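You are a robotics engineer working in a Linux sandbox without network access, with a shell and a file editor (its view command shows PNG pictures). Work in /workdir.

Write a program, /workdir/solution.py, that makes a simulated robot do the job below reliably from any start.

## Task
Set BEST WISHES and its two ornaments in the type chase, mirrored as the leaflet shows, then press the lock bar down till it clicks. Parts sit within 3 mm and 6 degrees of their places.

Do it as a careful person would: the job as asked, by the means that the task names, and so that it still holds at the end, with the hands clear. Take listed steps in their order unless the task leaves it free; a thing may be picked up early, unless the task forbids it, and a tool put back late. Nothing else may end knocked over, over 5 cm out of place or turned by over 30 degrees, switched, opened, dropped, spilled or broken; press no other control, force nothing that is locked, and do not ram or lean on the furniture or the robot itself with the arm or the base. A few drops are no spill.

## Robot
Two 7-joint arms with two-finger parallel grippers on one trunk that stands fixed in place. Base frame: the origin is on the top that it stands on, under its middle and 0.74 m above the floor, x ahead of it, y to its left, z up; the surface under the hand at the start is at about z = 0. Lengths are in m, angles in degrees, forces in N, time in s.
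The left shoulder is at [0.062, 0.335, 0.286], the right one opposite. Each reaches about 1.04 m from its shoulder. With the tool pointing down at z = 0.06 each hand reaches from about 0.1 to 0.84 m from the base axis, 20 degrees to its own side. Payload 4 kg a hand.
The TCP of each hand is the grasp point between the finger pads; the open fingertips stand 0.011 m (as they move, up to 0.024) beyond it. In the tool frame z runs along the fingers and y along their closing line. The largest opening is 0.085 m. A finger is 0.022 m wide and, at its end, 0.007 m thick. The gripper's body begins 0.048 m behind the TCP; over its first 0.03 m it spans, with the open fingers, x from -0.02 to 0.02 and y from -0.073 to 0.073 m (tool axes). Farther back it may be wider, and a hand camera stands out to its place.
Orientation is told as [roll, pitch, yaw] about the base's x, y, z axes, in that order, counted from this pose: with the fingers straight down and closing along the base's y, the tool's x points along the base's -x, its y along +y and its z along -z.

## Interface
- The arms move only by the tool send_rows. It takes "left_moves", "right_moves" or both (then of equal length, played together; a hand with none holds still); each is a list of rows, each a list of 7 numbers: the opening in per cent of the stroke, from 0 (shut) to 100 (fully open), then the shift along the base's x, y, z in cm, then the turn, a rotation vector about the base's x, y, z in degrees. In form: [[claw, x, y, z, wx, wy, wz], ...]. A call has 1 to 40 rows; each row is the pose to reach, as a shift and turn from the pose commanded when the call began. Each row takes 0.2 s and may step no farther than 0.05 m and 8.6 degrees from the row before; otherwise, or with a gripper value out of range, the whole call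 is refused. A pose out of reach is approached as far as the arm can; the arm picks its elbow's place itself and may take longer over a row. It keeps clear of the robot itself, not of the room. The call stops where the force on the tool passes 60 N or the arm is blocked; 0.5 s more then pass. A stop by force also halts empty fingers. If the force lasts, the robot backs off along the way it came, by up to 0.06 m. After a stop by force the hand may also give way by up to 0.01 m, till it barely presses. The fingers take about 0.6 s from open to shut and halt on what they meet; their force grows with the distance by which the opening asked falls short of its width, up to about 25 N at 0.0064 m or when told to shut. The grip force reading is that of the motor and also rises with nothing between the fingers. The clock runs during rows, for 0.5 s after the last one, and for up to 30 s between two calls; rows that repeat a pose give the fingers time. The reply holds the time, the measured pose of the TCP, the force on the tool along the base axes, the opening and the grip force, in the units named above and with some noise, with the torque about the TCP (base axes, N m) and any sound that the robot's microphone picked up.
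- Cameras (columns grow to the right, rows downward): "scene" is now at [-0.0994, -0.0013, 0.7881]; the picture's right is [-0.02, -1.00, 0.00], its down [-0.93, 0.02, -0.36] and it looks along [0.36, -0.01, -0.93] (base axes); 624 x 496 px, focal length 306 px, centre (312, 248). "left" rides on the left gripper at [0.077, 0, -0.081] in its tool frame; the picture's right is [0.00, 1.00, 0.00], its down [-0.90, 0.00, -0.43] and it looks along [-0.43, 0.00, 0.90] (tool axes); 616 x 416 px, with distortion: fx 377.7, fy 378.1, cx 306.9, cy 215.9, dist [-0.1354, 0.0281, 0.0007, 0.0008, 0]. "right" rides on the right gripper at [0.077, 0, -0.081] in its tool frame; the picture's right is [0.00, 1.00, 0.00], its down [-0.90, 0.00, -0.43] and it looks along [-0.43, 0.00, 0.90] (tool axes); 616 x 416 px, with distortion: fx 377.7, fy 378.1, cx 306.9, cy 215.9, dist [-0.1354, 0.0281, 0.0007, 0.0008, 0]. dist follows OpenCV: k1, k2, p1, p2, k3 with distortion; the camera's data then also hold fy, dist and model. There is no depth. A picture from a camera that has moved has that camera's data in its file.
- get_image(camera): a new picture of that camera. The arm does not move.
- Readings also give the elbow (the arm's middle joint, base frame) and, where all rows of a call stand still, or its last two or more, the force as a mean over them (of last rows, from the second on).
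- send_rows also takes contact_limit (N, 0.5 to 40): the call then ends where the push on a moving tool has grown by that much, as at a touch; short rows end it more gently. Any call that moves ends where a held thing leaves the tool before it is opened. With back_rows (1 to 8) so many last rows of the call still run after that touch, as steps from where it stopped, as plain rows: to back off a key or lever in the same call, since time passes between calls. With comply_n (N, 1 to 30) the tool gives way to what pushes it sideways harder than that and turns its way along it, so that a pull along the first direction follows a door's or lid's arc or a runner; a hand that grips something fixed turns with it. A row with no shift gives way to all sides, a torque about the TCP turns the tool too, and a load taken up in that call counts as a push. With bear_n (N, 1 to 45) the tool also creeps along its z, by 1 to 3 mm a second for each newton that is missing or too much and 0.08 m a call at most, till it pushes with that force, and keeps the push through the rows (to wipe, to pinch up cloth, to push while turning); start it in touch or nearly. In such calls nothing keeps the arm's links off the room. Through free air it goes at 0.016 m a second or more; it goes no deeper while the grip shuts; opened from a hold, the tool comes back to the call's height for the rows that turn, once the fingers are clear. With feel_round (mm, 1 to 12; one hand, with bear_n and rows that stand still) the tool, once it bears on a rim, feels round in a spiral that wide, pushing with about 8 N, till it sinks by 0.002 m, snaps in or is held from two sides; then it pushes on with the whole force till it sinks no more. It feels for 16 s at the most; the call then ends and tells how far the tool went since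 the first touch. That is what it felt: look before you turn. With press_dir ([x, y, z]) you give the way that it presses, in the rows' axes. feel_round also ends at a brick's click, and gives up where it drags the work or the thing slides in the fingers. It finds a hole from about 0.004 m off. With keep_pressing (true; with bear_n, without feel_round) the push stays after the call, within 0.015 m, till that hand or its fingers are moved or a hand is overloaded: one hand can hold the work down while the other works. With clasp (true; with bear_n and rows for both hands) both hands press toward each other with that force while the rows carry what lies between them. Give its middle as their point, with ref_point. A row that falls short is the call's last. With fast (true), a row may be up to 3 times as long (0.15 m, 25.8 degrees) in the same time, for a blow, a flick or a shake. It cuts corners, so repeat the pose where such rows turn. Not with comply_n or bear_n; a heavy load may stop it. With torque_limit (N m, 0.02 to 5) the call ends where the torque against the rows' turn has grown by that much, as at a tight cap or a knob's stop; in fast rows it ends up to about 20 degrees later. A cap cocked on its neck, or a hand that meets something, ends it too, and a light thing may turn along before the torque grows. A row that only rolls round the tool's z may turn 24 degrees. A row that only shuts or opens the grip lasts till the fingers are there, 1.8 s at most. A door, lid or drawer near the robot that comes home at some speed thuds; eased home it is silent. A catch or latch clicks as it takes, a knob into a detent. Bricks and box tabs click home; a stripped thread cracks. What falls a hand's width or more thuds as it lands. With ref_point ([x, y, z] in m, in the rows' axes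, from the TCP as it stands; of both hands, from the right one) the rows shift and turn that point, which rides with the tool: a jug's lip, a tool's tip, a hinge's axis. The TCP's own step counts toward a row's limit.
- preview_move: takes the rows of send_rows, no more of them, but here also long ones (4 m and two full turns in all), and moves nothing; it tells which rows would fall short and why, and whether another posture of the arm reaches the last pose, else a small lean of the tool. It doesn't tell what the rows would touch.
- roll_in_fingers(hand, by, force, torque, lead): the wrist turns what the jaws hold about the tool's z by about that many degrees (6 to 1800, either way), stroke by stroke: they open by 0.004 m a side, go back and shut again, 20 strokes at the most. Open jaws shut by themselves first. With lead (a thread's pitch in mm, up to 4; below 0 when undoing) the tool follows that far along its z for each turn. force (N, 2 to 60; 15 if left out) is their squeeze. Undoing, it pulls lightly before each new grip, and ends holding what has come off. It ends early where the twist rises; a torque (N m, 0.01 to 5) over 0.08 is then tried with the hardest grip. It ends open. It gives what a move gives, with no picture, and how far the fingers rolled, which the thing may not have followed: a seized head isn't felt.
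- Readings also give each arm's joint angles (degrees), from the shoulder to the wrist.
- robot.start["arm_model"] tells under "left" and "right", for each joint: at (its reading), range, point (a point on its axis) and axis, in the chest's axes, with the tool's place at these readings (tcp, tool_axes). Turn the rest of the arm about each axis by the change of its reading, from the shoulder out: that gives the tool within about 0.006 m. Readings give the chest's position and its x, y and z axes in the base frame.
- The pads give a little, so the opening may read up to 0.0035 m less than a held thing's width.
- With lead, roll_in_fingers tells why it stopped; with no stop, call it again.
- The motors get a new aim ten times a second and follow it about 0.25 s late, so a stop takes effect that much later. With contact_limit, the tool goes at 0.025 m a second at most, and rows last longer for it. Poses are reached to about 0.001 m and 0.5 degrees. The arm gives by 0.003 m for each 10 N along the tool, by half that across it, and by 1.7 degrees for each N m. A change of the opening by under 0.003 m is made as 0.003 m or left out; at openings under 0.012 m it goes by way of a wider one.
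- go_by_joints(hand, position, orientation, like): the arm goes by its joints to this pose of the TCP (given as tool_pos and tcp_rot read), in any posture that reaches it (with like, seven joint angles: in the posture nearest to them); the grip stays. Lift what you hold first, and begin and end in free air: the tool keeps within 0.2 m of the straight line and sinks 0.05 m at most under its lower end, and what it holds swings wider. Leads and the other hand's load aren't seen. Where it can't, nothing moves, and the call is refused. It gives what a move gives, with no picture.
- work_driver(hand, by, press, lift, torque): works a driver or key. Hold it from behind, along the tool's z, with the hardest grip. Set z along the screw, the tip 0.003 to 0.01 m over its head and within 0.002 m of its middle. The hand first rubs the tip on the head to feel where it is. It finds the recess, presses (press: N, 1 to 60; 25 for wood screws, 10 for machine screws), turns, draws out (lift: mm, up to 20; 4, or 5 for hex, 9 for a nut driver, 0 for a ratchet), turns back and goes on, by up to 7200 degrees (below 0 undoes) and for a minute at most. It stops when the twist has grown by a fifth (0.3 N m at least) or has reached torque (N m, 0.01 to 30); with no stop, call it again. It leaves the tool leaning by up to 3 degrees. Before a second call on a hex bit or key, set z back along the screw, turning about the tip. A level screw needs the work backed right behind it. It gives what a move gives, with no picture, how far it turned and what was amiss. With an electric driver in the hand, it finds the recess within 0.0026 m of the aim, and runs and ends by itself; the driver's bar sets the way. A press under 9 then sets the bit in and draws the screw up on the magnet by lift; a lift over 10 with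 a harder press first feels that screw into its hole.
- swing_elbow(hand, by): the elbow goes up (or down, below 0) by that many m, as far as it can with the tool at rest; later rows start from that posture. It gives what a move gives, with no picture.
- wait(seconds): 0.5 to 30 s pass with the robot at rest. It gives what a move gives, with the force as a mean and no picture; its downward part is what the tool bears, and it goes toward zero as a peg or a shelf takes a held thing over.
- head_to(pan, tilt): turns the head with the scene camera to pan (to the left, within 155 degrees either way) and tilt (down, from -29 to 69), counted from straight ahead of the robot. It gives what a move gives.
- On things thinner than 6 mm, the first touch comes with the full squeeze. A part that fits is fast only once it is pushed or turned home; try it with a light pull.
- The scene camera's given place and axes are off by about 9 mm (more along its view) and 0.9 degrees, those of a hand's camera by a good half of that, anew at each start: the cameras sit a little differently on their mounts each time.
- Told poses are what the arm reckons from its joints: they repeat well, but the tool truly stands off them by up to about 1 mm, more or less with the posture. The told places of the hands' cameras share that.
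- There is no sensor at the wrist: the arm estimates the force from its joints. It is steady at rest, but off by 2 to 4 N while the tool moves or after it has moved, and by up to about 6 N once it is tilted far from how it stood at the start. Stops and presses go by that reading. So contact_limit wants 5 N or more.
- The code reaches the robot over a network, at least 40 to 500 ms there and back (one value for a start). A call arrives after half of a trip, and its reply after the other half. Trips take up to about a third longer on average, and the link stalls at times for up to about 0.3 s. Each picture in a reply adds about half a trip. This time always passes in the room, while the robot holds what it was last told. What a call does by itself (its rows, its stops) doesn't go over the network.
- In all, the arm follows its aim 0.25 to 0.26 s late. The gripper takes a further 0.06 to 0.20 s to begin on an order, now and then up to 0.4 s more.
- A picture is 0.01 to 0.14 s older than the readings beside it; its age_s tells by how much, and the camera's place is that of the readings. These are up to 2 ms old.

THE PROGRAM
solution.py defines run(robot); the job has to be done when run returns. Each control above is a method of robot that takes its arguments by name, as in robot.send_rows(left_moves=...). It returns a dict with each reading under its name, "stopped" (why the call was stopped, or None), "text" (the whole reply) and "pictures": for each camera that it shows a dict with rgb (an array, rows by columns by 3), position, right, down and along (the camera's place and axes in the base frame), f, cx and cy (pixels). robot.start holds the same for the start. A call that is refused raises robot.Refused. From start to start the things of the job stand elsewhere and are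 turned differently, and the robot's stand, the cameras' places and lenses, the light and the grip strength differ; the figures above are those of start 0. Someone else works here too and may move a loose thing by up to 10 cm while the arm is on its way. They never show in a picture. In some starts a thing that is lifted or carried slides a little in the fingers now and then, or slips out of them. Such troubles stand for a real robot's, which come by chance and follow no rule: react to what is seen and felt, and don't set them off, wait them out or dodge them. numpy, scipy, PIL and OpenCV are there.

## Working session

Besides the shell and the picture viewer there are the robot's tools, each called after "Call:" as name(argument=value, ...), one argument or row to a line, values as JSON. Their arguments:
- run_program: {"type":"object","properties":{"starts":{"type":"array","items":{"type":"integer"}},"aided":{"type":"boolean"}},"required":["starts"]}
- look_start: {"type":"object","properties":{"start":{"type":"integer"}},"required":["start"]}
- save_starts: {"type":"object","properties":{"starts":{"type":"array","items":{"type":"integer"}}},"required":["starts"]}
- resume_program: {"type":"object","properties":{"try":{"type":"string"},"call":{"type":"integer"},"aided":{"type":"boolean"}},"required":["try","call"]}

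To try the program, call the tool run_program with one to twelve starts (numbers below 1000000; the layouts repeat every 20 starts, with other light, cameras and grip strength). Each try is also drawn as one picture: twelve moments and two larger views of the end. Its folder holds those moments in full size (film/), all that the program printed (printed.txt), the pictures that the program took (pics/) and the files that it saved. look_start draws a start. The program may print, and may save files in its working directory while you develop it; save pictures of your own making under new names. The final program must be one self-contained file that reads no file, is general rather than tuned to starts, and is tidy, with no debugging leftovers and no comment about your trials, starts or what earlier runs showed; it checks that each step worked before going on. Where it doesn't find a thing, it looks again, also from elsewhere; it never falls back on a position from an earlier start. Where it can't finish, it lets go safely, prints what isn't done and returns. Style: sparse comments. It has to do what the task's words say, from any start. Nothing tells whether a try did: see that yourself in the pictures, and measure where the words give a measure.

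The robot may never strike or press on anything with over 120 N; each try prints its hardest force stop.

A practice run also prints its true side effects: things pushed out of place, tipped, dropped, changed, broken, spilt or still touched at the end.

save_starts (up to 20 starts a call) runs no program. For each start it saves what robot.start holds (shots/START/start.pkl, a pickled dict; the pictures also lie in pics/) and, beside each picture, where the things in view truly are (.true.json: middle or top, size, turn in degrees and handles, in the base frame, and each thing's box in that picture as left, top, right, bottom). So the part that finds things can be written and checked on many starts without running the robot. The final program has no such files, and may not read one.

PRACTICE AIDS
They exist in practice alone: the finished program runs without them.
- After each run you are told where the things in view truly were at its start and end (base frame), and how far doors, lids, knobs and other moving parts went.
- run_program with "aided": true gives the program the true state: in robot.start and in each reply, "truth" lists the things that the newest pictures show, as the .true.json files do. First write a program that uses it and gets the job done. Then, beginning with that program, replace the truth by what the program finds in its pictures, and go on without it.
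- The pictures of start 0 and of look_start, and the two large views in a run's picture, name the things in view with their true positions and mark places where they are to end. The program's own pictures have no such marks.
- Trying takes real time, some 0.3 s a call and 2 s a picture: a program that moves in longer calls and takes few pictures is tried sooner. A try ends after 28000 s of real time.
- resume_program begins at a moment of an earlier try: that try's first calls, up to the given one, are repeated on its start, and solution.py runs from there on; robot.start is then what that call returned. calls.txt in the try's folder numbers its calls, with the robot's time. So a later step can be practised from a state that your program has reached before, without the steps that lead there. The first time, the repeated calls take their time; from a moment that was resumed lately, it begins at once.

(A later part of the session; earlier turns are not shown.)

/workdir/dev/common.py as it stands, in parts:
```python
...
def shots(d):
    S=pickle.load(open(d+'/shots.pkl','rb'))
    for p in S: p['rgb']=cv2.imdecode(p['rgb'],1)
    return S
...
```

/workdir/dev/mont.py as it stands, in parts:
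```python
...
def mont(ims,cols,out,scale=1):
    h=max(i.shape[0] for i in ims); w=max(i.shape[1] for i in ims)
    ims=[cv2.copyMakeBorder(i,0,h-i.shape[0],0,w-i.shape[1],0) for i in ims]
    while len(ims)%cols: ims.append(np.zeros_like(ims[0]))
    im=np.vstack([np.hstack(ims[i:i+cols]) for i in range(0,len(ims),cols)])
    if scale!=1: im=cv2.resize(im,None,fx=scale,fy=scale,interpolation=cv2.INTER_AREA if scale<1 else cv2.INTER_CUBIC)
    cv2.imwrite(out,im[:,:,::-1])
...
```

```bash
cd /workdir && cat src/c_vision.py
```

```text
WARM, GREY, DARK, NOT_GREEN, RED = (1, -.5, -.5), (1 / 3,) * 3, (-1 / 3,) * 3, (.5, -1, .5), (1, -1, 0)

Box = namedtuple('Box', 'pose low high')
Fit = namedtuple('Fit', 'kind pose agree edges')


# ---- geometry ----

def pose(x=0, y=0, z=0, yaw=0, pitch=0, roll=0):
    T = np.eye(4)
    T[:3, :3] = Rotation.from_euler('ZYX', (yaw, pitch, roll), degrees=True).as_matrix()
    T[:3, 3] = x, y, z
    return T


def nudge(v):
    T = np.eye(4)
    T[:3, :3] = Rotation.from_rotvec(v[3:], degrees=True).as_matrix()
    T[:3, 3] = v[:3]
    return T


def apply(T, points):
    return np.asarray(points) @ T[:3, :3].T + T[:3, 3]


def yaw_of(T):
    return np.degrees(np.arctan2(T[1, 0], T[0, 0]))


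def turn_of(T):
    return Rotation.from_matrix(T[:3, :3]).as_rotvec(degrees=True)


def apart(A, B):
    return norm(A[:2, 3] - B[:2, 3])


def solids(kind, T=np.eye(4)):
    sizes = (PLATE, HANDLE) if kind == 'bar' else (CHASE,) if kind == 'chase' else ((WIDTH[kind], DEPTH, FACE),)
    return [Box(T, np.array([-x / 2, -y / 2, 0]), np.array([x / 2, y / 2, z])) for x, y, z in sizes]


def fingertip(opening):
    """How far the fingertips stand beyond the TCP."""
    return np.sqrt(56.7 ** 2 - (opening / 2 - 5.5) ** 2) - 32


def fingers(T, opening):
    inner, tip = opening / 2, fingertip(opening)
    spans = ((12, inner, inner + 9, tip - 42, tip + 1), (15, inner + 7, inner + 20, tip - 50, tip - 17),
             (21, inner - 1, inner + 60, tip - 90, tip - 38))
    return [Box(T, np.array([-x, min(s * a, s * b), top]), np.array([x, max(s * a, s * b), end]))
            for x, a, b, top, end in spans for s in (1, -1)]


def hidden(eye, points, boxes):
    result = np.zeros(len(points), bool)
    for box in boxes:
        back = inv(box.pose)
        p = apply(back, points)
        ray = apply(back, eye) - p
        ray[np.abs(ray) < 1e-9] = 1e-9
        a, b = (box.low - p) / ray, (box.high - p) / ray
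        result |= np.maximum(np.minimum(a, b).max(1), 0) < np.minimum(np.maximum(a, b).min(1), 1)
    return result


# ---- edge models: rows of (middle, half tangent, direction in which the colour falls off, colour) ----

def segment(a, b, out, colour, step, trim=0.):
    a, b = np.array(a, float), np.array(b, float)
    length = norm(b - a)
    count = max(1, round((length - 2 * trim) / step))
    along, size = (b - a) / length, (length - 2 * trim) / count
    return [[*(a + along * (trim + size * (k + .5))), *(along * size / 2), *out, *colour] for k in range(count)]


def sides(polygon):
    for a, b in zip(polygon, np.roll(polygon, -1, 0)):
        yield a, b, np.array([b[1] - a[1], a[0] - b[0], 0]) / norm(b - a)


def silhouette(low, high, radius, eye, colour, step):
    low, high, edges = np.add(low, radius), np.subtract(high, radius), []
    for axis in range(3):
        i, j = (axis + 1) % 3, (axis + 2) % 3
        for si, sj in ((-1, -1), (-1, 1), (1, -1), (1, 1)):
            a = low.copy()
            a[i], a[j] = (high if si > 0 else low)[i], (high if sj > 0 else low)[j]
            b, ray, out = a.copy(), eye - a, np.zeros(3)
            b[axis] = high[axis]
            if ray[i] * si * ray[j] * sj < 0:
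                out[i], out[j] = si * abs(ray[j]), sj * abs(ray[i])
                out /= norm(out)
                edges += segment(a + radius * out, b + radius * out, out, colour, step, .7)
    return np.array(edges)


@lru_cache(None)
def glyph(kind):
    """The edges of a raised face, and its mask with 0.1 mm pixels."""
    polygons = [np.array([p.split(',') for p in text.split()], np.int32) for text in GLYPHS[kind].split('/')]
    edges = [e for polygon in polygons for a, b, out in sides(polygon / 10)
             for e in segment((*a, FACE), (*b, FACE), -out, WARM, 3, .25)]
    return np.array(edges), cv2.fillPoly(np.zeros((401, 401), np.uint8), polygons, 1, offset=(200, 200))


def on_glyph(kind, points):
    pixel = np.clip(np.round(points[..., :2] * 10).astype(int) + 200, 0, 400)
    return glyph(kind)[1][pixel[..., 1], pixel[..., 0]] > 0


def block_edges(kind, eye):
    def at_height(p, z):
        return p + (eye - p) * ((z - p[:, 2]) / (eye[2] - p[:, 2]))[:, None]

    def behind_glyph(p):
        return np.any([on_glyph(kind, at_height(p, z)) for z in np.linspace(BODY, FACE, 4)], 0)

    half = np.array([WIDTH[kind], DEPTH]) / 2
    outline = silhouette((*-half, 0), (*half, BODY), .9, eye, WARM, 4)
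    if eye[2] - FACE < .25 * norm(eye):
        return outline
    face = glyph(kind)[0].copy()
    face[((eye - face[:, :3]) * face[:, 6:9]).sum(1) < 0, 2] = BODY
    wood = at_height(face[:, :3] - .9 * face[:, 6:9], BODY)
    face = face[(np.abs(wood[:, :2]) < half).all(1) & ~behind_glyph(wood)]
    return np.r_[outline[~behind_glyph(outline[:, :3] - .8 * outline[:, 6:9])], face]


def bar_edges(eye):
    plate, handle = solids('bar')
    edges = np.r_[silhouette(plate.low, plate.high, 2, eye, RED, 4),
                  silhouette(handle.low + (0, 0, 8), handle.high, 2, eye, RED, 4)]
    beside = edges[:, :3] + 1.5 * edges[:, 6:9]
    return edges[~hidden(eye, beside + (beside - eye), (plate, handle))]


def chase_edges(eye):
    x, y, top = CHASE[0] / 2, CHASE[1] / 2, CHASE[2]
    rim = np.array([(-x, -y), (x, -y), (x, y), (-x, y)])
    well = np.array([(ROW_START, WALL), (CHANNEL_END, WALL), (CHANNEL_END, -WALL), (ROW_START, -WALL),
                     (ROW_START, -RIB), (ROW_END, -RIB), (ROW_END, RIB), (ROW_START, RIB)])
    edges = []
    for polygon, height, backdrop in ((rim, top, NOT_GREEN), (well, top - FLOOR, GREY)):
        for a, b, out in sides(polygon):
            for e in segment((*a, top), (*b, top), out, GREY, 6, 1.5):
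                ray = eye - e[:3]
                wall_angle = np.degrees(height * (ray @ out) / (ray @ ray))
                if wall_angle > .5:
                    edges.append(e)
                elif wall_angle < -.05:
                    edges.append(e[:9] + list(backdrop))
    return np.array(edges)


def pad_edges():
    """The free edges of the fully opened finger pads, in the tool frame."""
    half, inner, tip = PAD
    edges = []
    for s in (1, -1):
        edges += segment((half, s * inner, tip), (-half, s * inner, tip), (0, -s, 0), DARK, 3, 4)
        edges += segment((-half, s * inner, tip), (-half, s * inner, tip - 30), (0, -s, 0), DARK, 3, 4)
        edges += segment((half - 1, s * inner, tip - .8), (half - 1, s * (inner + 7), tip - .8), (0, 0, 1), DARK, 1.2, 1.5)
    return np.array(edges)


def model_edges(kind, eye):
    if kind in WIDTH:
        return block_edges(kind, eye)
    return pad_edges() if kind == 'pads' else bar_edges(eye) if kind == 'bar' else chase_edges(eye)


# ---- pictures ----

class View:
    def __init__(self, picture, mount=np.eye(4), hand=()):
        self.rgb = picture['rgb'].astype(np.float32)
        self.size = np.array(self.rgb.shape[1::-1])
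        self.told = pose(*np.multiply(picture['position'], 1000))
        axes = np.transpose([picture['right'], picture['down'], picture['along']])
        self.told[:3, :3] = Rotation.from_matrix(axes).as_matrix()
        self.mount, self.hand = mount, list(hand)
        self.focal = np.array([picture['f'], picture.get('fy', picture['f'])])
        self.centre = np.array([picture['cx'], picture['cy']])
        self.distortion = picture.get('dist', np.zeros(5))

    @property
    def pose(self):
        return self.told @ self.mount

    def project(self, T, points):
        q = apply(inv(self.pose) @ T, points)
        x, y = np.moveaxis(np.clip(q[..., :2] / np.maximum(q[..., 2:], 1), -3, 3), -1, 0)
        k1, k2, p1, p2, k3 = self.distortion
        r2 = x * x + y * y
        gain = 1 + r2 * (k1 + r2 * (k2 + r2 * k3))
        return self.centre + self.focal * np.stack([x * gain + 2 * p1 * x * y + p2 * (r2 + 2 * x * x),
                                                    y * gain + 2 * p2 * x * y + p1 * (r2 + 2 * y * y)], -1)

    def contains(self, pixels):
        return ((pixels > 4) & (pixels < self.size - 5)).all(-1)

    def sample(self, pixels):
        grid = pixels.reshape(-1, pixels.shape[-2], 2).astype(np.float32)
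        colours = cv2.remap(self.rgb, grid, None, cv2.INTER_CUBIC, borderMode=cv2.BORDER_REPLICATE)
        return colours.reshape(*pixels.shape[:-1], 3)


def plane(half, cell):
    count = round(half / cell)
    x, y = np.meshgrid(*[np.arange(-count, count + 1) * cell] * 2)
    return np.stack([x, y, 0 * x], -1)


class Trace:
    """Where the visible edges of a model at pose T are found in a view, within reach pixels."""

    def __init__(self, view, kind, T, reach, others=()):
        eye = view.pose[:3, 3]
        E = model_edges(kind, apply(inv(T), eye))
        seen = view.contains(view.project(T, E[:, :3])) & ~hidden(eye, apply(T, E[:, :3]), view.hand)
        for side in (-1, 1):
            seen &= ~hidden(eye, apply(T, E[:, :3] + side * E[:, 6:9]), others)
        self.view, self.count = view, seen.sum()
        self.points, tangent, out, colour = np.split(E[seen], 4, 1)
        self.found, self.normal, self.strength = np.zeros((0, 2)), np.zeros((0, 2)), np.zeros(0)
        if self.count:
            self.search(T, tangent, out, colour, reach)
        self.weight = np.clip(self.strength / 8, 0, 1) ** 2

    def search(self, T, tangent, out, colour, reach):
        view, p = self.view, self.points
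        at = view.project(T, p)
        along = view.project(T, p + tangent) - at
        normal = along[:, ::-1] * (1, -1) / norm(along, axis=1)[:, None]
        normal *= np.sign(((view.project(T, p + out / 2) - at) * normal).sum(1))[:, None]
        offsets = np.arange(-reach - 3, reach + 3.1, .5)
        grid = (at[:, None, None] + np.linspace(-1, 1, 9)[:, None, None] * along[:, None, None]
                + offsets[:, None] * normal[:, None, None])
        profile = (view.sample(grid).mean(1) * colour[:, None]).sum(-1)
        fall = -2 * gaussian_filter1d(profile, 1.6, axis=1, order=1, mode='nearest')
        peak, row = np.argmax(fall[:, 6:-6], 1) + 6, np.arange(len(p))
        a, b, c = (fall[row, peak + k] for k in (-1, 0, 1))
        offset = offsets[peak] + np.clip(.25 * (a - c) / np.minimum(a - 2 * b + c, -1e-6), -.5, .5)
        self.found, self.normal = at + normal * offset[:, None], normal
        self.strength = np.where((b >= a) & (b >= c) & (b > .7), b, 0)

    def miss(self, T):
        return ((self.view.project(T, self.points) - self.found) * self.normal).sum(1)


def solve(misses, weight, x, sigma, scale):
    """Robust least squares on misses(x), linearised at x, with a prior of width sigma round zero."""
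    sigma, now = np.asarray(sigma, float), misses(x)
    J = np.transpose([(misses(x + .01 * unit) - now) / .01 for unit in np.eye(len(x))]) * sigma
    start = x / np.maximum(sigma, 1e-9)
    now, y = now - J @ start, start
    for factor in (4, 2, 1, 1, 1, 1):
        w = weight / (1 + ((now + J @ y) / (factor * scale)) ** 2)
        y = -np.linalg.solve(J.T @ (J * w[:, None]) + np.eye(len(x)), J.T @ (w * now))
    return y * sigma


def fit(kind, T, views, sigma, reaches=(5, 3, 2), others=()):
    """Fits a model to its edges; sigma tells how far it may shift and turn in its own axes."""
    x = np.zeros(6)
    for reach in reaches:
        traces = [Trace(view, kind, T @ nudge(x), reach, others) for view in views]
        x = solve(lambda v: np.concatenate([t.miss(T @ nudge(v)) for t in traces]),
                  np.concatenate([t.weight for t in traces]), x, sigma, max(.5, reach / 6))
    T = T @ nudge(x)
    faint = 1.2 if kind == 'chase' else 2
    agree = min(((np.abs(t.miss(T)) < 1.2) & (t.strength > faint)).sum() / max(t.count, 1) for t in traces)
    return Fit(kind, T, agree, min(t.count for t in traces))


@lru_cache(None)
def template(kind, yaw):
    """What a thing looks like from above, and where that look is known."""
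    half, cell = {'chase': (120, 3), 'bar': (44, 1.5)}.get(kind, (20, .8))
    p = apply(pose(yaw=-yaw), plane(half, cell))
    outside = (np.abs(p[..., :2]) - solids(kind)[0].high[:2]).max(-1)
    if kind == 'chase':
        value, known = outside < 0, (outside > -18) & (outside < 14)
    elif kind == 'bar':
        value, known = outside < 0, outside < 6
    else:
        value, known = ~on_glyph(kind, p), outside < -.5
    value = cv2.GaussianBlur(value.astype(np.float32), (0, 0), .7)
    value = (value - value[known].mean()) * known
    return value / norm(value), known.astype(np.float32)


def matches(view, kind, frame, half, yaws, limit=4):
    """The likeliest poses of a thing that stands on the xy plane of frame within half of its origin."""
    margin, cell, height = {'chase': (120, 3, 16), 'bar': (44, 1.5, 12)}.get(kind, (20, .8, 22))
    grid = plane(half + margin, cell)
    pixels = view.project(frame @ pose(z=height), grid)
    r, g, b = np.moveaxis(view.sample(pixels), -1, 0)
    if kind == 'chase':
        image = -150 * np.minimum(np.ptp([r, g, b], axis=0) / (np.max([r, g, b], 0) + 10), .35)
    elif kind == 'bar':
        image = np.clip(300 * (r - g) / (r + g + 10), 60, 120)
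    else:
        image = np.maximum(r - (g + b) / 2, 0)
    scores = []
    for yaw in yaws:
        value, known = template(kind, yaw)
        spread = cv2.filter2D(image * image, -1, known) - cv2.filter2D(image, -1, known) ** 2 / known.sum()
        scores.append(cv2.filter2D(image, -1, value) / np.sqrt(np.maximum(spread, 0) + 16 * known.sum()))
    score = np.max(scores, 0) * view.contains(pixels) * (np.abs(grid).max(-1) <= half)
    peaks = np.argwhere((score > .45) & (score == cv2.dilate(score, np.ones((13, 13)))))
    peaks = sorted(map(tuple, peaks), key=lambda p: -score[p])[:limit]
    return [(score[p], frame @ pose(*grid[p], yaws[np.argmax([s[p] for s in scores])])) for p in peaks]


def merit(found):
    return found.agree if found.edges >= 20 else 0


def best(fits):
    return max(fits, key=merit, default=None)


def find_parts(view, frame, half, kinds, yaws):
    """The parts of these kinds that stand near the origin of frame."""
    def fits(kind, where, within, turns):
        return [(score * merit(f), f) for score, T in matches(view, kind, where, within, turns, 6) if score > .55
                for f in [fit(kind, T, [view], (4, 4, 6, 0, 0, 8), (4, 3, 2))]]

    found = []
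    for rank, part in sorted((f for kind in kinds for f in fits(kind, frame, half, yaws)), key=lambda f: -f[0]):
        if rank > .4 and all(apart(part.pose, other.pose) > 12 for other in found):
            rivals = [f for kind in set(WIDTH) - set(kinds) for f in fits(kind, part.pose, 6, (0, 90, 180, 270))]
            found.append(max([(rank, part)] + rivals, key=lambda f: f[0])[1])
    return [part for part in found if part.kind in kinds]
```

```bash
cd /workdir && cat src/d_arm.py && cat src/e_job.py
```

```text
# ---- the arms ----

PARK, READY = (-10, -10, 0, 60, 0, 90, 90), (60, 28, 0, 82, 0, 70, 30)
TOOL_DOWN = np.diag([-1., 1, -1])
FACING = -90


class Stuck(Exception):
    pass


def lifted(T, height):
    return pose(z=height) @ T


class Arm:
    def __init__(self, robot, name):
        self.robot, self.name, self.side = robot, name, 1 if name == 'left' else -1
        self.reading, self.claw, self.heard, self.mount = robot.start, 100., '', np.eye(4)
        self.model, self.chest = robot.start['arm_model'][name], np.array(robot.start['chest position'])
        self.shoulder = 1000 * self.chest + (62, 335 * self.side, 0)

    @property
    def pose(self):
        T = pose(*np.multiply(self.reading[self.name + '_tool_pos'], 1000))
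        turn = Rotation.from_euler('xyz', self.reading[self.name + '_tcp_rot'], degrees=True)
        T[:3, :3] = turn.as_matrix() @ TOOL_DOWN
        return T

    @property
    def opening(self):
        return 1000 * self.reading[self.name + '_gripper_width']

    def tool(self, x=0, y=0, z=0, lean=0):
        """The hand pointing down, closing along y, with its wrist leaning toward +x and its camera outboard."""
        return pose(x, y, z, pitch=lean) @ np.diag([self.side, -self.side, -1, 1])

    def reaches(self, T):
        wrist = T[:3, 3] - 309.5 * T[:3, 2]
        return 262 < norm(wrist - self.shoulder) < 715 and -self.side * T[1, 0] > -.3

    def look(self):
        picture = self.robot.get_image(camera=self.name)['pictures'][self.name]
        return View(picture, self.mount, fingers(self.pose, self.opening))

    def take_posture(self, angles):
        M, T = self.model, np.eye(4)
        for point, axis, at, angle in zip(M['point'], M['axis'], M['at'], angles):
            T = T @ pose(*point) @ nudge([0, 0, 0, *(np.divide(axis, norm(axis)) * (angle - at))]) @ inv(pose(*point))
        turn = Rotation.from_matrix(T[:3, :3] @ np.transpose(M['tool_axes']) @ TOOL_DOWN)
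        self.reading = self.robot.go_by_joints(hand=self.name, position=(apply(T, M['tcp']) + self.chest).tolist(),
                                               orientation=turn.as_euler('xyz', degrees=True).tolist(),
                                               like=[float(a) for a in angles])
        if self.reading['stopped']:
            raise Stuck('the %s arm was stopped: %s' % (self.name, self.reading['stopped']))

    def send(self, rows, **options):
        moves = [[self.claw, *(row[:3] / 10).tolist(), *row[3:].tolist()] for row in np.array(rows, float)]
        self.reading = self.robot.send_rows(**{self.name + '_moves': moves}, **options)
        self.heard += ''.join(line for line in self.reading['text'].splitlines() if line.startswith('heard'))
        return not self.reading['stopped']

    def go(self, *waypoints, step=40, opening=None, **options):
        """Moves along straight lines through the waypoints; tells whether nothing stopped the hand."""
        if opening is not None:
            self.claw = min(100., opening / .85)
        path = [self.pose]
        for T in waypoints:
            last = path[-1]
            way = np.r_[apply(inv(last), T[:3, 3]), turn_of(inv(last) @ T)]
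            count = int(max(norm(way[:3]) / step, norm(way[3:]) / 7.5)) + 1
            path += [last @ nudge(way * k / count) for k in range(1, count + 1)]
        for first in range(1, len(path), 39):
            start, part = self.pose, path[first:first + 39]
            if not self.send([[*(T - start)[:3, 3], *turn_of(T @ inv(start))] for T in part + part[-1:]], **options):
                return False
        return True

    def travel(self, T, height=0, **options):
        """Rises, crosses over no lower than height and comes down on T."""
        here = self.pose
        ends = [lifted(X, height - X[2, 3]) for X in (here, T) if X[2, 3] < height - 2]
        return self.go(*ends, T, **options)

    def grip(self, opening):
        self.claw = min(100., opening / .85)
        self.send(np.zeros((1, 6)))


# ---- the job ----

KINDS = (*WIDTH, 'bar')
UPRIGHT, ANY_WAY = (-15, 0, 15), tuple(range(-180, 180, 15))
CLEAR, CARRY = 90, 43
CALIBRATION = ((15, 0, 150, 0, 0), (0, 30, 125, 30, 0), (0, -30, 110, 65, 0), (25, -35, 120, -30, 0),
               (0, 25, 110, -65, 0), (35, 0, 85, 0, 0), (-30, 0, 85, 0, 8))


def forme():
    """Every part in the order of setting, with its place in the chase."""
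    places = []
    for y, kinds in ROWS:
        edges = ROW_START + np.cumsum([WIDTH[kind] for kind in kinds])
        places += [(kind, pose(edge - WIDTH[kind] / 2, y, FLOOR)) for kind, edge in zip(kinds, edges)]
    return places + [('bar', pose((ROW_END + CHANNEL_END) / 2, 0, FLOOR))]


def span(kind):
    return HANDLE[1] if kind == 'bar' else DEPTH


def grasp(arm, kind, lean):
    """The hand in the part's frame: clear of the chase's top and of the neighbour in the row."""
    s, c = np.sin(np.radians(lean)), np.cos(np.radians(lean))
    if kind == 'bar':
        x, z = 2.5, PLATE[2] + 2.5
    else:
        x, z = max(0, 13 - WIDTH[kind] / 2), CHASE[2] - FLOOR + 1.5
    tip = fingertip(span(kind))
    return arm.tool(x + max(0, -12 * s) + tip * s, 0, z + 11 * abs(s) + tip * c, lean)


class Job:
    def __init__(self, robot):
        self.robot, self.arms, self.arm = robot, [Arm(robot, 'right'), Arm(robot, 'left')], None
        self.chase, self.loose, self.done = None, [], []
        self.source = None

    def work(self):
        for arm in reversed(self.arms):
            here = arm.pose
            arm.travel(pose(min(0, 330 - here[0, 3]), 0, max(0, 360 - here[2, 3])) @ here)
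            arm.take_posture(PARK)
        self.find_chase()
        for arm in self.arms:
            self.use(arm)
            self.calibrate()
            for y in (80, 220, 360):
                self.survey(260, -arm.side * y, KINDS, UPRIGHT)
        side = 0
        for kind, place in forme():
            side = self.set_part(kind, place, side)
            self.done.append((kind, place))
        self.use(None)

    def use(self, arm):
        """Only one arm at a time is over the table."""
        if arm is not self.arm:
            if self.arm:
                self.arm.go(lifted(self.arm.pose, max(0, 150 - self.arm.pose[2, 3])))
                self.arm.take_posture(READY)
                self.arm.take_posture(PARK)
            self.arm = arm
            if arm:
                arm.take_posture(READY)

    # -- looking --

    def seated(self):
        return [box for kind, place in self.done for box in solids(kind, self.chase @ place)]

    def look_down_on(self, x, y, opening=85):
        arm = self.arm
        poses = [pose(min(x, 330), y, 170, FACING) @ arm.tool(-arm.side * (50 - 4 * k), 0, 0, -arm.side * (18 - 3 * k))
                 for k in range(13)]
        arm.travel(next(filter(arm.reaches, poses), poses[6]), CLEAR, opening=opening)
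        return arm.look()

    def find_chase(self):
        for pan in (None, 25, -25):
            if pan:
                self.robot.head_to(pan=pan, tilt=65)
            view = View(self.robot.get_image(camera='scene')['pictures']['scene'])
            for score, T in matches(view, 'chase', pose(270, 0, 0, FACING), 400, tuple(range(-90, 90, 6)), 2):
                found = fit('chase', T, [view], (5, 5, 0, 0, 0, 5), (3, 2))
                if score > .65 and merit(found) > .6:
                    self.chase = found.pose
                    return
        raise Stuck('the chase is not to be seen')

    def search_chase(self, view, depth=1):
        """Looks for the chase round its last known place, either end first."""
        turns = (0,) if self.done else (0, 180)
        found = best(fit('chase', T @ pose(yaw=turn), [view], (8, 8, depth, .5, .5, 5), (12, 6, 3, 2), self.seated())
                     for _, T in matches(view, 'chase', self.chase, 130, tuple(range(-60, 61, 6)), 2) for turn in turns)
        if found and merit(found) > .65:
            self.chase = pose(*found.pose[:2, 3], 0, yaw_of(found.pose))
            return found.pose

    def refind_chase(self):
        x, y = self.chase[:2, 3]
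        for dx, dy in ((0, 0), (0, 90), (0, -90), (-70, 0), (70, 0)):
            if self.search_chase(self.look_down_on(x + dx, y + dy, None)) is not None:
                return
        raise Stuck('the chase is no longer to be seen')

    def track_chase(self, view, others=()):
        found = best(fit('chase', self.chase, [view], (3, 3, 1, .3, .3, 2), reaches, self.seated() + list(others))
                     for reaches in ((4, 3, 2), (12, 6, 3, 2)))
        if merit(found) > .65:
            self.chase = pose(*found.pose[:2, 3], 0, yaw_of(found.pose))
            return found.pose

    def calibrate(self):
        """Finds how the hand's camera sits on its mount from several views of the chase."""
        arm = self.arm
        for _ in range(3):
            arm.mount, traces, x = np.eye(4), [], np.zeros(9)
            for along, across, z, yaw, lean in CALIBRATION:
                above = pose(min(self.chase[0, 3], 300), self.chase[1, 3], 0, FACING + yaw)
                arm.travel(above @ arm.tool(arm.side * along, across, z, lean), opening=85)
                view = arm.look()
                if traces:
                    T = fit('chase', self.chase, [view], (8, 8, 5, .5, .5, 2), (16, 8, 4, 2)).pose
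                else:
                    T, start = self.search_chase(view, 12), self.chase
                    if T is None:
                        break
                traces.append(Trace(view, 'chase', T, 2))

                def misses(v):
                    for trace in traces:
                        trace.view.mount = nudge(v[:6])
                    return np.concatenate([trace.miss(start @ pose(v[6], v[7], 0, v[8])) for trace in traces])

                weight = np.concatenate([trace.weight for trace in traces])
                for scale in (4, 1.5, .7):
                    x = solve(misses, weight, x, (6, 6, 10, .8, .8, .8, 15, 15, 3), scale)
                arm.mount, self.chase = nudge(x[:6]), start @ pose(x[6], x[7], 0, x[8])
            else:
                misses(x)
                if min(np.average(np.abs(t.miss(self.chase)) < 2, weights=t.weight + 1e-6) for t in traces) > .7:
                    return
            self.use(None)
            self.find_chase()
            self.use(arm)
        raise Stuck('the %s camera could not be calibrated on the chase' % arm.name)

    def survey(self, x, y, kinds, yaws):
        for part in find_parts(self.look_down_on(x, y), pose(x, y, 3, FACING), 150, kinds, yaws):
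            if all(apart(part.pose, box.pose) > 8 for box in self.seated()):
                self.loose = [other for other in self.loose if apart(other.pose, part.pose) > 12] + [part]

    def seek(self, kind):
        """Searches the whole table, for a part that is turned any way."""
        for x in (260, 130, 330):
            for arm in sorted(self.arms, key=lambda a: a is not self.arm):
                self.use(arm)
                for y in (60, 190, 320, 450):
                    self.survey(x, -arm.side * y, (kind,), ANY_WAY)
                    if any(part.kind == kind for part in self.loose):
                        return
        raise Stuck('%s is not to be found' % kind)

    def in_hand(self, view, kind, held):
        """The part's pose in the tool frame; it can only shift and turn in the plane of the pads."""
        T = self.arm.pose @ held
        found = best(fit(kind, T @ pose(z=-sunk), [view], (3, .7, 3, .3, 3, .5), (8, 4, 2)) for sunk in (0, 4, 8))
        return inv(self.arm.pose) @ found.pose if merit(found) > .35 else held

    # -- handling --

    def holding(self, kind):
        return abs(self.arm.opening - span(kind)) < 2

    def plan(self, kind, T, place):
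        goal = self.chase @ place
        ways = [(abs(lean) + 4 * (arm is not self.arm), arm, grasp(arm, kind, lean))
                for arm in self.arms for lean in range(-20, 21)]
        for _, arm, G in sorted(ways, key=lambda way: way[0]):
            if all(arm.reaches(lifted(X @ G, h)) for X in (T, goal) for h in (0, 45)):
                return arm, G
        raise Stuck('%s is out of reach' % kind)

    def pick(self, part, place):
        """Grips the part and lifts it; gives its pose in the tool frame."""
        kind, T = part.kind, part.pose
        arm, G = self.plan(kind, T, place)
        self.use(arm)
        for _ in range(3):
            arm.travel(lifted(T @ G, 26), CLEAR, opening=span(kind) + 16)
            view = arm.look()
            seen = best(fit(kind, X, [view], (3, 3, 3, 0, 0, 5), (5, 3, 2), solids('chase', self.chase))
                        for X in [T] + [X for _, X in matches(view, kind, T, 12, UPRIGHT, 1)])
            if merit(seen) < .6:
                return None
            shift, T = apart(T, seen.pose), seen.pose
            if shift < 4:
                break
        arm.go(lifted(T @ G, 18))
        arm.go(T @ G, step=4, contact_limit=8)
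        if (arm.pose - T @ G)[2, 3] > 4:
            return None
        arm.grip(0)
        if not self.holding(kind):
            arm.grip(span(kind) + 16)
            return None
        self.source, held = arm.pose, inv(arm.pose) @ T
        held[1, 3] = 0
        arm.go(lifted(arm.pose, max(CARRY - T[2, 3], 15)), step=15)
        return held

    def align(self, kind, entry, held):
        """Brings the part to just over its place, by the chase and the part as one picture shows them."""
        arm, chase = self.arm, self.chase
        for height in (CARRY - FLOOR, FLOOR + 3.5):
            for _ in range(3):
                if not arm.go(chase @ lifted(entry, height) @ inv(held), step=25) or not self.holding(kind):
                    return None, held
                view = arm.look()
                held = self.in_hand(view, kind, held)
                chase = self.track_chase(view, solids(kind, arm.pose @ held))
                if chase is not None:
                    break
                self.refind_chase()
                chase, height = self.chase, CARRY - FLOOR
            else:
                raise Stuck('the chase cannot be made out')
        return chase, held

    def insert(self, kind, place, held):
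        """Lowers the part into its slot, a block beside its place and then sideways against its neighbour."""
        arm = self.arm
        entry = place if kind == 'bar' else place @ pose(x=7)
        for dx, dy in ((0, 0), (0, 0), (.8, .9), (.8, -.9), (-.8, .9), (-.8, -.9)):
            chase, held = self.align(kind, entry, held)
            if chase is None:
                return False

            def tool_at(X, height):
                return chase @ lifted(X, height) @ inv(held)

            def standing():
                return (inv(chase) @ arm.pose @ held)[2, 3] - FLOOR

            aim = entry @ pose(dx, dy)
            arm.go(tool_at(aim, FLOOR + 2), tool_at(aim, -.5), step=2, contact_limit=6)
            if 3 < standing() < FLOOR - 1.5:
                arm.go(tool_at(entry, -.5), step=2, contact_limit=12)
            if not self.holding(kind):
                return False
            if standing() < 3.5:
                if kind == 'bar':
                    self.press()
                else:
                    arm.go(tool_at(place @ pose(x=-1.5), max(standing(), 0) + .3), step=2.5, contact_limit=9)
                return True
            arm.go(lifted(arm.pose, FLOOR + 6 - standing()), step=5)
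        raise Stuck('%s does not go into the chase' % kind)

    def clicked(self):
        return any(word in arm.heard for arm in self.arms for word in ('snap', 'click'))

    def press(self):
        for force in (18, 28, 40):
            if not self.clicked():
                self.arm.send(np.zeros((6, 6)), bear_n=force, press_dir=[0, 0, -1])

    def let_go(self, kind):
        self.arm.grip(span(kind) + 9)
        self.arm.go(lifted(self.arm.pose, 35), step=15)
        self.source = None

    def in_place(self, view, kind, place):
        chase = self.track_chase(view, solids(kind, self.chase @ place))
        if chase is None:
            return False
        seen = fit(kind, chase @ place, [view], (3, 1, 2, 0, 0, 2), (6, 3, 2), solids('chase', chase) + self.seated())
        off = inv(chase @ place) @ seen.pose
        return merit(seen) > .55 and (np.abs(off[:3, 3]) < (1.6, 1.6, 2.5)).all() and abs(yaw_of(off)) < 3

    def choose(self, kind, near, side):
        if not any(part.kind == kind for part in self.loose):
            self.seek(kind)
        part = min((part for part in self.loose if part.kind == kind),
                   key=lambda p: apart(p.pose, near) + 1000 * (side * (p.pose - near)[1, 3] > 0))
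        self.loose = [other for other in self.loose if other is not part]
        return part

    def set_part(self, kind, place, side):
        """Of equal blocks it takes the nearest, from the two sides in turn; tells from which side this one came."""
        part = self.choose(kind, self.chase, side)
        side = np.sign((part.pose - self.chase)[1, 3])
        for _ in range(8):
            for arm in self.arms:
                arm.heard = ''
            held, last = self.pick(part, place), part.pose
            if held is not None:
                inserted = self.holding(kind) and self.insert(kind, place, held)
                last = self.arm.pose @ held
                self.let_go(kind)
                if inserted and self.in_place(self.arm.look(), kind, place) and (kind != 'bar' or self.clicked()):
                    return side
            self.survey(*last[:2, 3], (kind,), ANY_WAY)
            part = self.choose(kind, last, 0)
        raise Stuck('%s could not be set' % kind)

    def give_up(self):
        """Puts back what the hand holds and clears the table."""
        arm = self.arm
        if self.source is not None and arm.opening > 5:
            arm.travel(lifted(self.source, 12), CLEAR, step=25)
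            arm.go(lifted(self.source, -1), step=3, contact_limit=6)
            arm.grip(arm.opening + 12)
        self.use(None)


def run(robot):
    job = Job(robot)
    try:
        job.work()
        print('The forme is set and the bar has clicked.')
    except (Stuck, robot.Refused) as trouble:
        left = [kind for kind, _ in forme()[len(job.done):]]
        print('Stopped: %s. Not done: %s.' % (trouble, ', '.join(left) or 'parking the arms'))
        try:
            job.give_up()
        except (Stuck, robot.Refused) as trouble:
            print('The arms could not be parked: %s' % trouble)
```

```bash
cd /workdir && cat dev/debug.py dev/common.py dev/summ.py dev/t5.py; cut -c1-200 src/b_glyphs.py | head -20
```

```text
# ======== development logging ========
import pickle as _pk, sys as _sys, time as _time
np.set_printoptions(precision=1, suppress=True, linewidth=220)
_LOG = open('log.txt', 'w'); _SHOTS = []; _KNOWN = []
def _log(*a): print(*a, file=_LOG, flush=True)
def _ps(T): return '(%.1f %.1f %.1f|%.1f t%.1f)' % (*T[:3, 3], yaw_of(T), np.degrees(np.arccos(np.clip(abs(T[2, 2]), 0, 1))))
def _who(n=2):
    f = _sys._getframe(n); names = []
    while f and len(names) < 3:
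        if f.f_code.co_name[0] not in '_<' and f.f_code.co_name not in ('run', 'work', 'go', 'travel'): names.append(f.f_code.co_name)
        f = f.f_back
    return '<'.join(names)
_send = Arm.send
def _s(self, rows, **o):
    t = self.pose; ok = _send(self, rows, **o); r = self.reading; e = self.pose[:3, 3] - t[:3, 3] - np.array(rows)[-1][:3]
    _log('   %.0f %s %s n%d' % (r['time'], _who(), _ps(self.pose), len(rows)), 'e', e, 'F', np.array(r[self.name + '_wrist_force']), 'w%.1f' % self.opening,
         [l[:110] for l in r['text'].split('\n') if not l.startswith(('left_', 'right_', 'chest', 'head', 'time', 'left joints', 'right joints'))] or '')
    return ok
Arm.send = _s
_look = Arm.look
def _l(self):
    r = self.robot.get_image(camera=self.name); p = r['pictures'][self.name]
    _SHOTS.append(dict(p, name=_who(), cam=self.name, T=self.pose, w=self.opening, mount=self.mount, truth=r.get('truth')))
    _log('   pic', len(_SHOTS) - 1, _who())
    for t in r.get('truth') or []:
        if not any(w in t['name'] for w in ('block', 'bar', 'chase', 'tray')): continue
        c = np.array(t['centre']) * 1e3; key = t['name']
        if not any(k == key and norm(c - o) < 2.5 for k, o in _KNOWN):
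            if 'tray' not in key or any(k == key for k, o in _KNOWN): _log('   TRUTH', key, c, 'foot', t['foot_top_z'][0] * 1e3, 'yaw', t['yaw'], 'tilt', t['tilt'])
            _KNOWN.append((key, c))
    return View(p, self.mount, fingers(self.pose, self.opening))
Arm.look = _l
_best = best
def best(fits):
    f = _best(fits)
    if f: _log('   fit', _who(), f.kind, _ps(f.pose), 'agree %.2f/%d' % (f.agree, f.edges))
    return f
_fit = fit
def fit(*a, **k):
    f = _fit(*a, **k)
    if _sys._getframe(1).f_code.co_name == 'in_place': _log('   placed', f.kind, _ps(inv(a[1]) @ f.pose), 'agree %.2f/%d' % (f.agree, f.edges))
    return f
def _wrap(name, after=None):
    g = getattr(Job, name)
    def h(self, *a, **k):
        if not after: _log(name.upper(), *[x for x in a if isinstance(x, str)], *[x.kind + _ps(x.pose) for x in a if isinstance(x, Fit)])
        r = g(self, *a, **k)
        if after: _log(name.upper(), after(self, a, r))
        return r
    setattr(Job, name, h)
for _n in ('pick', 'seek', 'refind_chase', 'find_chase', 'give_up'): _wrap(_n)
_wrap('calibrate', lambda s, a, r: (s.arm.name, s.arm.mount[:3, 3], turn_of(s.arm.mount), _ps(s.chase)))
_wrap('survey', lambda s, a, r: ' '.join('%s%s%.2f' % (p.kind, _ps(p.pose), p.agree) for p in s.loose))
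_wrap('in_hand', lambda s, a, r: 'change ' + _ps(inv(a[2]) @ r))
_run = run
def run(robot):
    t = _time.time()
    for u in robot.start.get('truth', []):
        _KNOWN.append((u['name'], np.array(u.get('centre', [0, 0, 0])) * 1e3))
        if 'chase' in u['name']: _log('TRUECHASE', *np.array(u['centre'][:2]) * 1e3, u['yaw'])
    try: _run(robot)
    finally:
        _log('real', _time.time() - t)
        for p in _SHOTS: p['rgb'] = cv2.imencode('.png', p['rgb'])[1]
        _pk.dump(_SHOTS, open('shots.pkl', 'wb'))
import sys; sys.path.insert(0,'/workdir/dev')
import sol; from sol import *; from data import load; from mont import mont; import pickle,time
np.set_printoptions(precision=2,suppress=True,linewidth=200)
def kind_of(n):
    if 'bar' in n: return 'bar'
    if 'chase' in n: return 'chase'
    if 'block' not in n: return None
    return n.split()[1].upper() if 'letter' in n else n.split()[0]
def TP(t): return pose(t['centre'][0]*1e3,t['centre'][1]*1e3,t['foot_top_z'][0]*1e3,t['yaw'])
def mkview(p,s):
    T=p['T'].copy(); w=p['w']
    if w<1: T[:3,3]*=1000; w*=1000
    return View(p,np.load(f'/workdir/dev/mount_{s}_{p["cam"]}.npy'),fingers(T,w))
def draw(v,items,scale=2,crop=None):
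    im=cv2.resize(np.clip(v.rgb*1.5,0,255).astype(np.uint8),None,fx=scale,fy=scale,interpolation=cv2.INTER_CUBIC)
    for kind,T,others in items:
        t=Trace(v,kind,T,2,others); m=t.miss(T)
        for uv,mm,st in zip(v.project(T,t.points),m,t.strength):
            cv2.circle(im,tuple(np.round((uv+.5)*scale-.5).astype(int)),1,(0,255,0) if abs(mm)<1.2 and st>(1.2 if kind=='chase' else 2) else (255,0,0),-1)
    if crop is not None:
        x,y=(np.array(crop[:2])*scale).astype(int); h=int(crop[2]*scale); im=cv2.copyMakeBorder(im,h,h,h,h,0)[y:y+2*h,x:x+2*h]
    return im
def shots(d):
    S=pickle.load(open(d+'/shots.pkl','rb'))
    for p in S: p['rgb']=cv2.imdecode(p['rgb'],1)
    return S
def view_of(p): return View(p,p['mount'],fingers(p['T'],p['w']))
import sys,re,numpy as np
np.set_printoptions(precision=1,suppress=True,linewidth=200)
for d in sys.argv[1:]:
    L=open(d+'/log.txt').read().split('\n')
    num=lambda l:[float(x) for x in re.findall(r'-?\d+\.?\d*',l)]
    tc=[num(l) for l in L if l.startswith('TRUECHASE')]
    cal=[np.array(num(l.split("'(")[1]))[[0,1,3]]-(tc[0] if tc else 0) for l in L if l.startswith('CALIBRATE')]
    ag=lambda key:min([float(re.search(r'agree ([\d.]+)',l)[1]) for l in L if key in l and 'agree' in l] or [9])
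    pl=np.array([num(l.split('(')[1])[:4] for l in L if l.startswith('   placed')] or [[0]*4])
    ih=np.array([num(l.split('(')[1])[:5] for l in L if l.startswith('IN_HAND')] or [[0]*5])
    print(d.split('/')[-1],'cal',*cal,'picks',sum(l.startswith('PICK') for l in L),'surv',sum(l.startswith('SURVEY') for l in L),'aligns',len(ih),
      'min agree pick %.2f hand %.2f chase %.2f placed %.2f'%(ag('fit pick'),ag('fit in_hand'),ag('fit track'),ag('   placed')),'placed',np.abs(pl).max(0),'hand',np.abs(ih).max(0)[[0,1,2,4]],[l[:9] for l in L if l.startswith('real')])
    for l in L:
        if ('heard' in l and 'snap' not in l) or ('stopped' in l and 'changed by as much' not in l) or l.startswith(('SEEK','REFIND','GIVE','RELOC')) or ('TRUTH' in l and (float(l.split('foot')[1].split()[0])<9 or float(l.split('tilt')[1])>4 or 'chase' in l)): print('     ',l.strip()[:230])
from common import *
import re
R=[]
for d in ['runs/009_start0']+[f'runs/010_start{s}' for s in range(9,15)]:
    S=shots(d); L=open(d+'/log.txt').read()
    for cam in ('right','left'):
        m=[q for q in S if q['cam']==cam and 'calibrate' not in q['name']][0]['mount']
        Q=[q for q in S if q['cam']==cam and 'calibrate' in q['name']]
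        v=View(Q[0],m); v.rgb=np.mean([q['rgb'] for q in Q],0).astype(np.float32); T=Q[0]['T']
        f=fit('pads',T,[v],(3,3,3,0,0,0),(12,6,3,2)); t=Trace(v,'pads',f.pose,2); ms=t.miss(f.pose)
        g=fit('pads',T,[v],(3,3,3,.5,.5,.5),(12,6,3,2))
        ys=[]
        for i,q in enumerate(S):
            if q['cam']==cam and q['name'].startswith('align'):
                mm=re.search(r'pic %d align.*\n(?:   TRUTH.*\n)*   fit in_hand\S* (\S+) \((\S+) (\S+) (\S+)\|'%i,L)
                if mm: ys.append(apply(inv(q['T']),[float(x) for x in mm.groups()[1:]])[1])
        n=len(ms)//2; R.append(ms)
        print(d[-7:],cam,(inv(T)@f.pose)[:3,3],'agree %.2f'%f.agree,'res',np.array([ms[a:b].mean() for a,b in((0,5),(5,12),(12,15),(15,20),(20,27),(27,30))]),'rot',turn_of(inv(T)@g.pose),'held y %.2f sd %.2f'%(np.mean(ys),np.std(ys)) if ys else '')
# Outlines of the raised, mirrored faces: x,y in 0.1 mm; ' / ' begins a hole.
GLYPHS = {
    'heart': '0,-79 26,-46 61,-15 84,12 91,38 84,61 65,78 42,83 17,75 -1,58 -19,73 -43,83 -65,78 -84,61 -91,38 '
             '-84,12 -62,-16 -26,-46',
    'daisy': '70,-28 88,-15 96,1 90,15 68,28 74,54 68,66 51,75 28,72 15,88 -1,95 -16,91 -30,71 -53,75 -68,68 '
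             '-75,53 -70,28 -90,15 -96,0 -90,-15 -70,-29 -75,-53 -68,-68 -53,-75 -29,-70 -16,-90 0,-96 15,-89 '
             '28,-71 52,-75 67,-66 74,-53',
    'B': '83,-105 83,104 -5,104 -46,100 -69,79 -77,52 -70,25 -42,3 -71,-7 -86,-26 -87,-60 -76,-84 -48,-101 '
         '-12,-103 / -5,19 -24,26 -34,47 -27,66 -3,71 49,70 49,20 / -13,-73 -37,-65 -45,-41 -35,-20 -10,-13 '
         '48,-14 50,-72',
    'E': '-71,-104 72,-105 74,105 -65,105 -65,72 37,71 36,19 -58,17 -58,-15 36,-16 37,-72 -71,-73',
    'H': '-93,-104 -47,-104 -47,-13 48,-13 50,-104 97,-104 94,104 50,104 48,23 -46,23 -48,105 -94,105',
    'I': '-26,-104 27,-104 28,103 -25,105',
    'S': '-21,-105 16,-104 38,-100 63,-86 76,-61 77,-53 76,-47 47,-42 23,-72 -11,-72 -28,-69 -41,-54 -39,-35 '
         '-30,-24 38,-5 60,11 66,22 72,40 68,67 59,87 43,96 17,105 -28,104 -57,89 -69,76 -72,58 -63,48 -39,51 '
         '-24,71 -4,75 23,73 34,56 25,30 -52,7 -66,-4 -79,-28 -77,-54 -71,-80 -51,-94',
    'T': '-18,-105 20,-105 21,70 74,72 74,103 -75,104 -75,72 -17,72',
    'W': '-129,104 -82,-105 -34,-104 -1,50 33,-104 81,-104 128,104 89,104 55,-57 21,104 -23,104 -59,-57 -90,104',
}
```

```bash
cd /workdir && ls runs/010_start14 runs/010_start14/film | head -40; cat runs/010_start14/printed.txt | head -20; ls runs/010_start14/pics | wc -l; cat dev/mont.py dev/data.py; nproc; grep -n "left the tool" runs/010_start14/log.txt; ls shots
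```

```text
runs/010_start14:
calls.txt
film
film.png
log.txt
pics
printed.txt
shots.pkl
solution.py

runs/010_start14/film:
00_0s.png
01_26s.png
02_60s.png
03_85s.png
04_112s.png
05_139s.png
06_186s.png
07_233s.png
08_294s.png
09_366s.png
10_480s.png
11_590s.png
Stopped: heart could not be set. Not done: heart, T, S, E, B, daisy, S, E, H, S, I, W, bar.
288
import sys,pickle,cv2,numpy as np
def mont(ims,cols,out,scale=1):
    h=max(i.shape[0] for i in ims); w=max(i.shape[1] for i in ims)
    ims=[cv2.copyMakeBorder(i,0,h-i.shape[0],0,w-i.shape[1],0) for i in ims]
    while len(ims)%cols: ims.append(np.zeros_like(ims[0]))
    im=np.vstack([np.hstack(ims[i:i+cols]) for i in range(0,len(ims),cols)])
    if scale!=1: im=cv2.resize(im,None,fx=scale,fy=scale,interpolation=cv2.INTER_AREA if scale<1 else cv2.INTER_CUBIC)
    cv2.imwrite(out,im[:,:,::-1])
if __name__=='__main__':
    S=pickle.load(open(sys.argv[1],'rb'))
    idx=eval(sys.argv[2])
    mont([list(S[i][1]['pictures'].values())[0]['rgb'] for i in idx],int(sys.argv[3]),'pics/o.png',float(sys.argv[4]) if len(sys.argv)>4 else 1)
import sys; sys.path.insert(0,'/workdir/dev')
import pickle
def load(path):
    truth,S=pickle.load(open(path,'rb'))
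    out=[]
    for n,r in S:
        cam,p=list(r['pictures'].items())[0]
        p=dict(p); p.update(name=n,cam=cam,T=r.get('T'),w=r.get('w'),truth=r.get('truth'))
        out.append(p)
    return truth,out
2
65:   109 align<insert<set_part (257.0 163.3 79.1|85.2 t0.2) n14 e [  1.6 -24.2  -0.4] F [-0.3  0.   2.6] w0.0 ['stopped in row 13 (right hand): the held thing left the tool; the commanded pose is now the measured one']
0
1
10
11
12
13
14
15
16
17
18
19
2
3
4
5
6
7
8
9
```

View /workdir/start0/pics/000_scene.png

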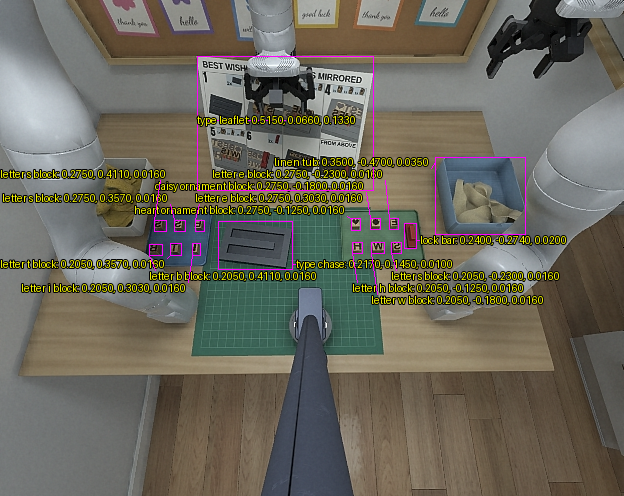

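```bash
cd /workdir && sed -n 50,80p runs/010_start14/log.txt | cut -c1-260; sed -n 25,45p runs/010_start14/calls.txt | cut -c1-160; cd dev; python -c "
from common import *
S=shots('../runs/010_start14')
print([(i,p['name']) for i,p in enumerate(S)][18:30])
mont([S[i]['rgb'] for i in (20,21,22,23)],2,'../pics/o.png')"
```

```text
   82 look_down_on<survey<h (259.3 -169.7 169.5|-90.0 t18.1) n5 e [-0.7  0.3 -0.5] F [ 1.6  0.3 -1.8] w85.1 
   pic 18 look_down_on<survey<h
SURVEY T(204.0 358.7 4.4|-89.6 t0.0)0.98 I(203.9 304.5 3.0|-89.2 t0.0)0.95 S(273.9 358.7 4.9|-90.2 t0.0)0.99 S(273.7 412.8 3.9|-89.9 t0.0)0.97 B(203.6 412.6 3.2|-89.9 t0.0)0.96 E(273.8 305.1 5.6|-90.6 t0.0)0.94 heart(275.3 -123.7 3.2|-90.0 t0.0)1.00 S(205.2 -2
   85 look_down_on<survey<h (260.6 -310.2 170.9|-90.0 t18.1) n5 e [ 0.6 -0.2  0.9] F [ 0.  -1.3  1. ] w85.1 
   pic 19 look_down_on<survey<h
SURVEY T(204.0 358.7 4.4|-89.6 t0.0)0.98 I(203.9 304.5 3.0|-89.2 t0.0)0.95 S(273.9 358.7 4.9|-90.2 t0.0)0.99 S(273.7 412.8 3.9|-89.9 t0.0)0.97 B(203.6 412.6 3.2|-89.9 t0.0)0.96 E(273.8 305.1 5.6|-90.6 t0.0)0.94 heart(275.3 -123.7 3.2|-90.0 t0.0)1.00 daisy(275.
PICK heart(275.3 -123.7 3.2|-90.0 t0.0)
   87 use<pick<h (260.6 -310.0 171.0|-90.0 t18.2) n2 e [0.  0.2 0.1] F [ 0.3 -1.5  0.6] w85.1 
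   100 pick<h<set_part (275.7 -125.9 65.7|89.7 t0.2) n9 e [ 0.4 -0.1  0.7] F [-0.7 -0.1  1.6] w40.3 
   pic 20 pick<h<set_part
   fit pick<h<set_part heart (274.3 -122.5 4.3|-90.1 t0.0) agree 0.95/43
   102 pick<h<set_part (274.0 -124.2 57.8|89.7 t0.3) n2 e [-0.3  0.5 -0.3] F [-1.2 -0.2  1.4] w40.3 
   104 pick<h<set_part (274.3 -124.7 40.7|90.1 t0.2) n6 e [-0.  -0.   0.6] F [ 0.  -0.8  2.5] w40.3 
   105 grip<pick<h (274.3 -124.7 40.8|90.1 t0.2) n1 e [0.  0.  0.1] F [ 0.  -0.9  2.9] w25.2 
   106 pick<h<set_part (274.7 -124.9 79.4|90.1 t0.2) n4 e [ 0.4 -0.2 -0.1] F [-0.3 -0.5  0.8] w25.2 
   109 align<insert<set_part (257.0 163.3 79.1|85.2 t0.2) n14 e [  1.6 -24.2  -0.4] F [-0.3  0.   2.6] w0.0 ['stopped in row 13 (right hand): the held thing left the tool; the commanded pose is now the measured one']
   110 grip<let_go<set_part (256.9 163.1 79.1|85.2 t0.2) n1 e [-0.1 -0.2  0. ] F [-0.3  0.2  2.9] w33.9 
   112 let_go<set_part (256.5 163.2 114.2|85.3 t0.2) n4 e [-0.4  0.1  0.1] F [ 0.6 -1.1  0.1] w33.9 
   113 look_down_on<survey<h (257.3 114.8 169.9|89.7 t17.7) n4 e [ 0.3 -0.5 -0.1] F [-0.9  1.4  0.7] w85.1 
   pic 21 look_down_on<survey<h
   TRUTH heart ornament block [251. 110.  26.] foot 9.0 yaw -94.0 tilt 37
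SURVEY T(204.0 358.7 4.4|-89.6 t0.0)0.98 I(203.9 304.5 3.0|-89.2 t0.0)0.95 S(273.9 358.7 4.9|-90.2 t0.0)0.99 S(273.7 412.8 3.9|-89.9 t0.0)0.97 B(203.6 412.6 3.2|-89.9 t0.0)0.96 E(273.8 305.1 5.6|-90.6 t0.0)0.94 daisy(275.5 -178.5 1.8|-89.7 t0.0)0.97 W(204.9 -1
SEEK heart
   116 look_down_on<survey<h (260.1 10.6 169.9|90.1 t18.2) n4 e [ 0.1  0.6 -0.1] F [0.2 0.4 0.6] w85.1 
   pic 22 look_down_on<survey<h
SURVEY T(204.0 358.7 4.4|-89.6 t0.0)0.98 I(203.9 304.5 3.0|-89.2 t0.0)0.95 S(273.9 358.7 4.9|-90.2 t0.0)0.99 S(273.7 412.8 3.9|-89.9 t0.0)0.97 B(203.6 412.6 3.2|-89.9 t0.0)0.96 E(273.8 305.1 5.6|-90.6 t0.0)0.94 daisy(275.5 -178.5 1.8|-89.7 t0.0)0.97 W(204.9 -1
   118 look_down_on<survey<h (259.7 140.2 169.6|90.2 t18.0) n5 e [-0.3  0.2 -0.4] F [1.2 0.1 1.9] w85.1 
   pic 23 look_down_on<survey<h
SURVEY T(204.0 358.7 4.4|-89.6 t0.0)0.98 I(203.9 304.5 3.0|-89.2 t0.0)0.95 S(273.9 358.7 4.9|-90.2 t0.0)0.99 S(273.7 412.8 3.9|-89.9 t0.0)0.97 B(203.6 412.6 3.2|-89.9 t0.0)0.96 E(273.8 305.1 5.6|-90.6 t0.0)0.94 daisy(275.5 -178.5 1.8|-89.7 t0.0)0.97 W(204.9 -1
   120 look_down_on<survey<h (260.7 269.6 170.1|90.2 t18.1) n5 e [ 0.7 -0.4  0.1] F [-1.   0.2  2. ] w85.1 
   pic 24 look_down_on<survey<h
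25 48.1 s send_rows
26 48.3 s get_image
27 50.3 s send_rows
28 52.2 s go_by_joints
29 56.1 s go_by_joints
30 59.9 s go_by_joints
31 62.2 s send_rows
32 62.4 s get_image
33 64.3 s send_rows
34 64.5 s get_image
35 66.4 s send_rows
36 66.5 s get_image
37 70.1 s send_rows
38 70.3 s get_image
39 72.2 s send_rows
40 72.4 s get_image
41 75.2 s send_rows
42 75.3 s get_image
43 76.6 s send_rows
44 76.8 s get_image
45 79.1 s send_rows
[(18, 'look_down_on<survey<h'), (19, 'look_down_on<survey<h'), (20, 'pick<h<set_part'), (21, 'look_down_on<survey<h'), (22, 'look_down_on<survey<h'), (23, 'look_down_on<survey<h'), (24, 'look_down_on<survey<h'), (25, 'look_down_on<survey<h'), (26, 'look_down_on<survey<h'), (27, 'look_down_on<survey<h'), (28, 'look_down_on<survey<h'), (29, 'look_down_on<survey<h')]
```

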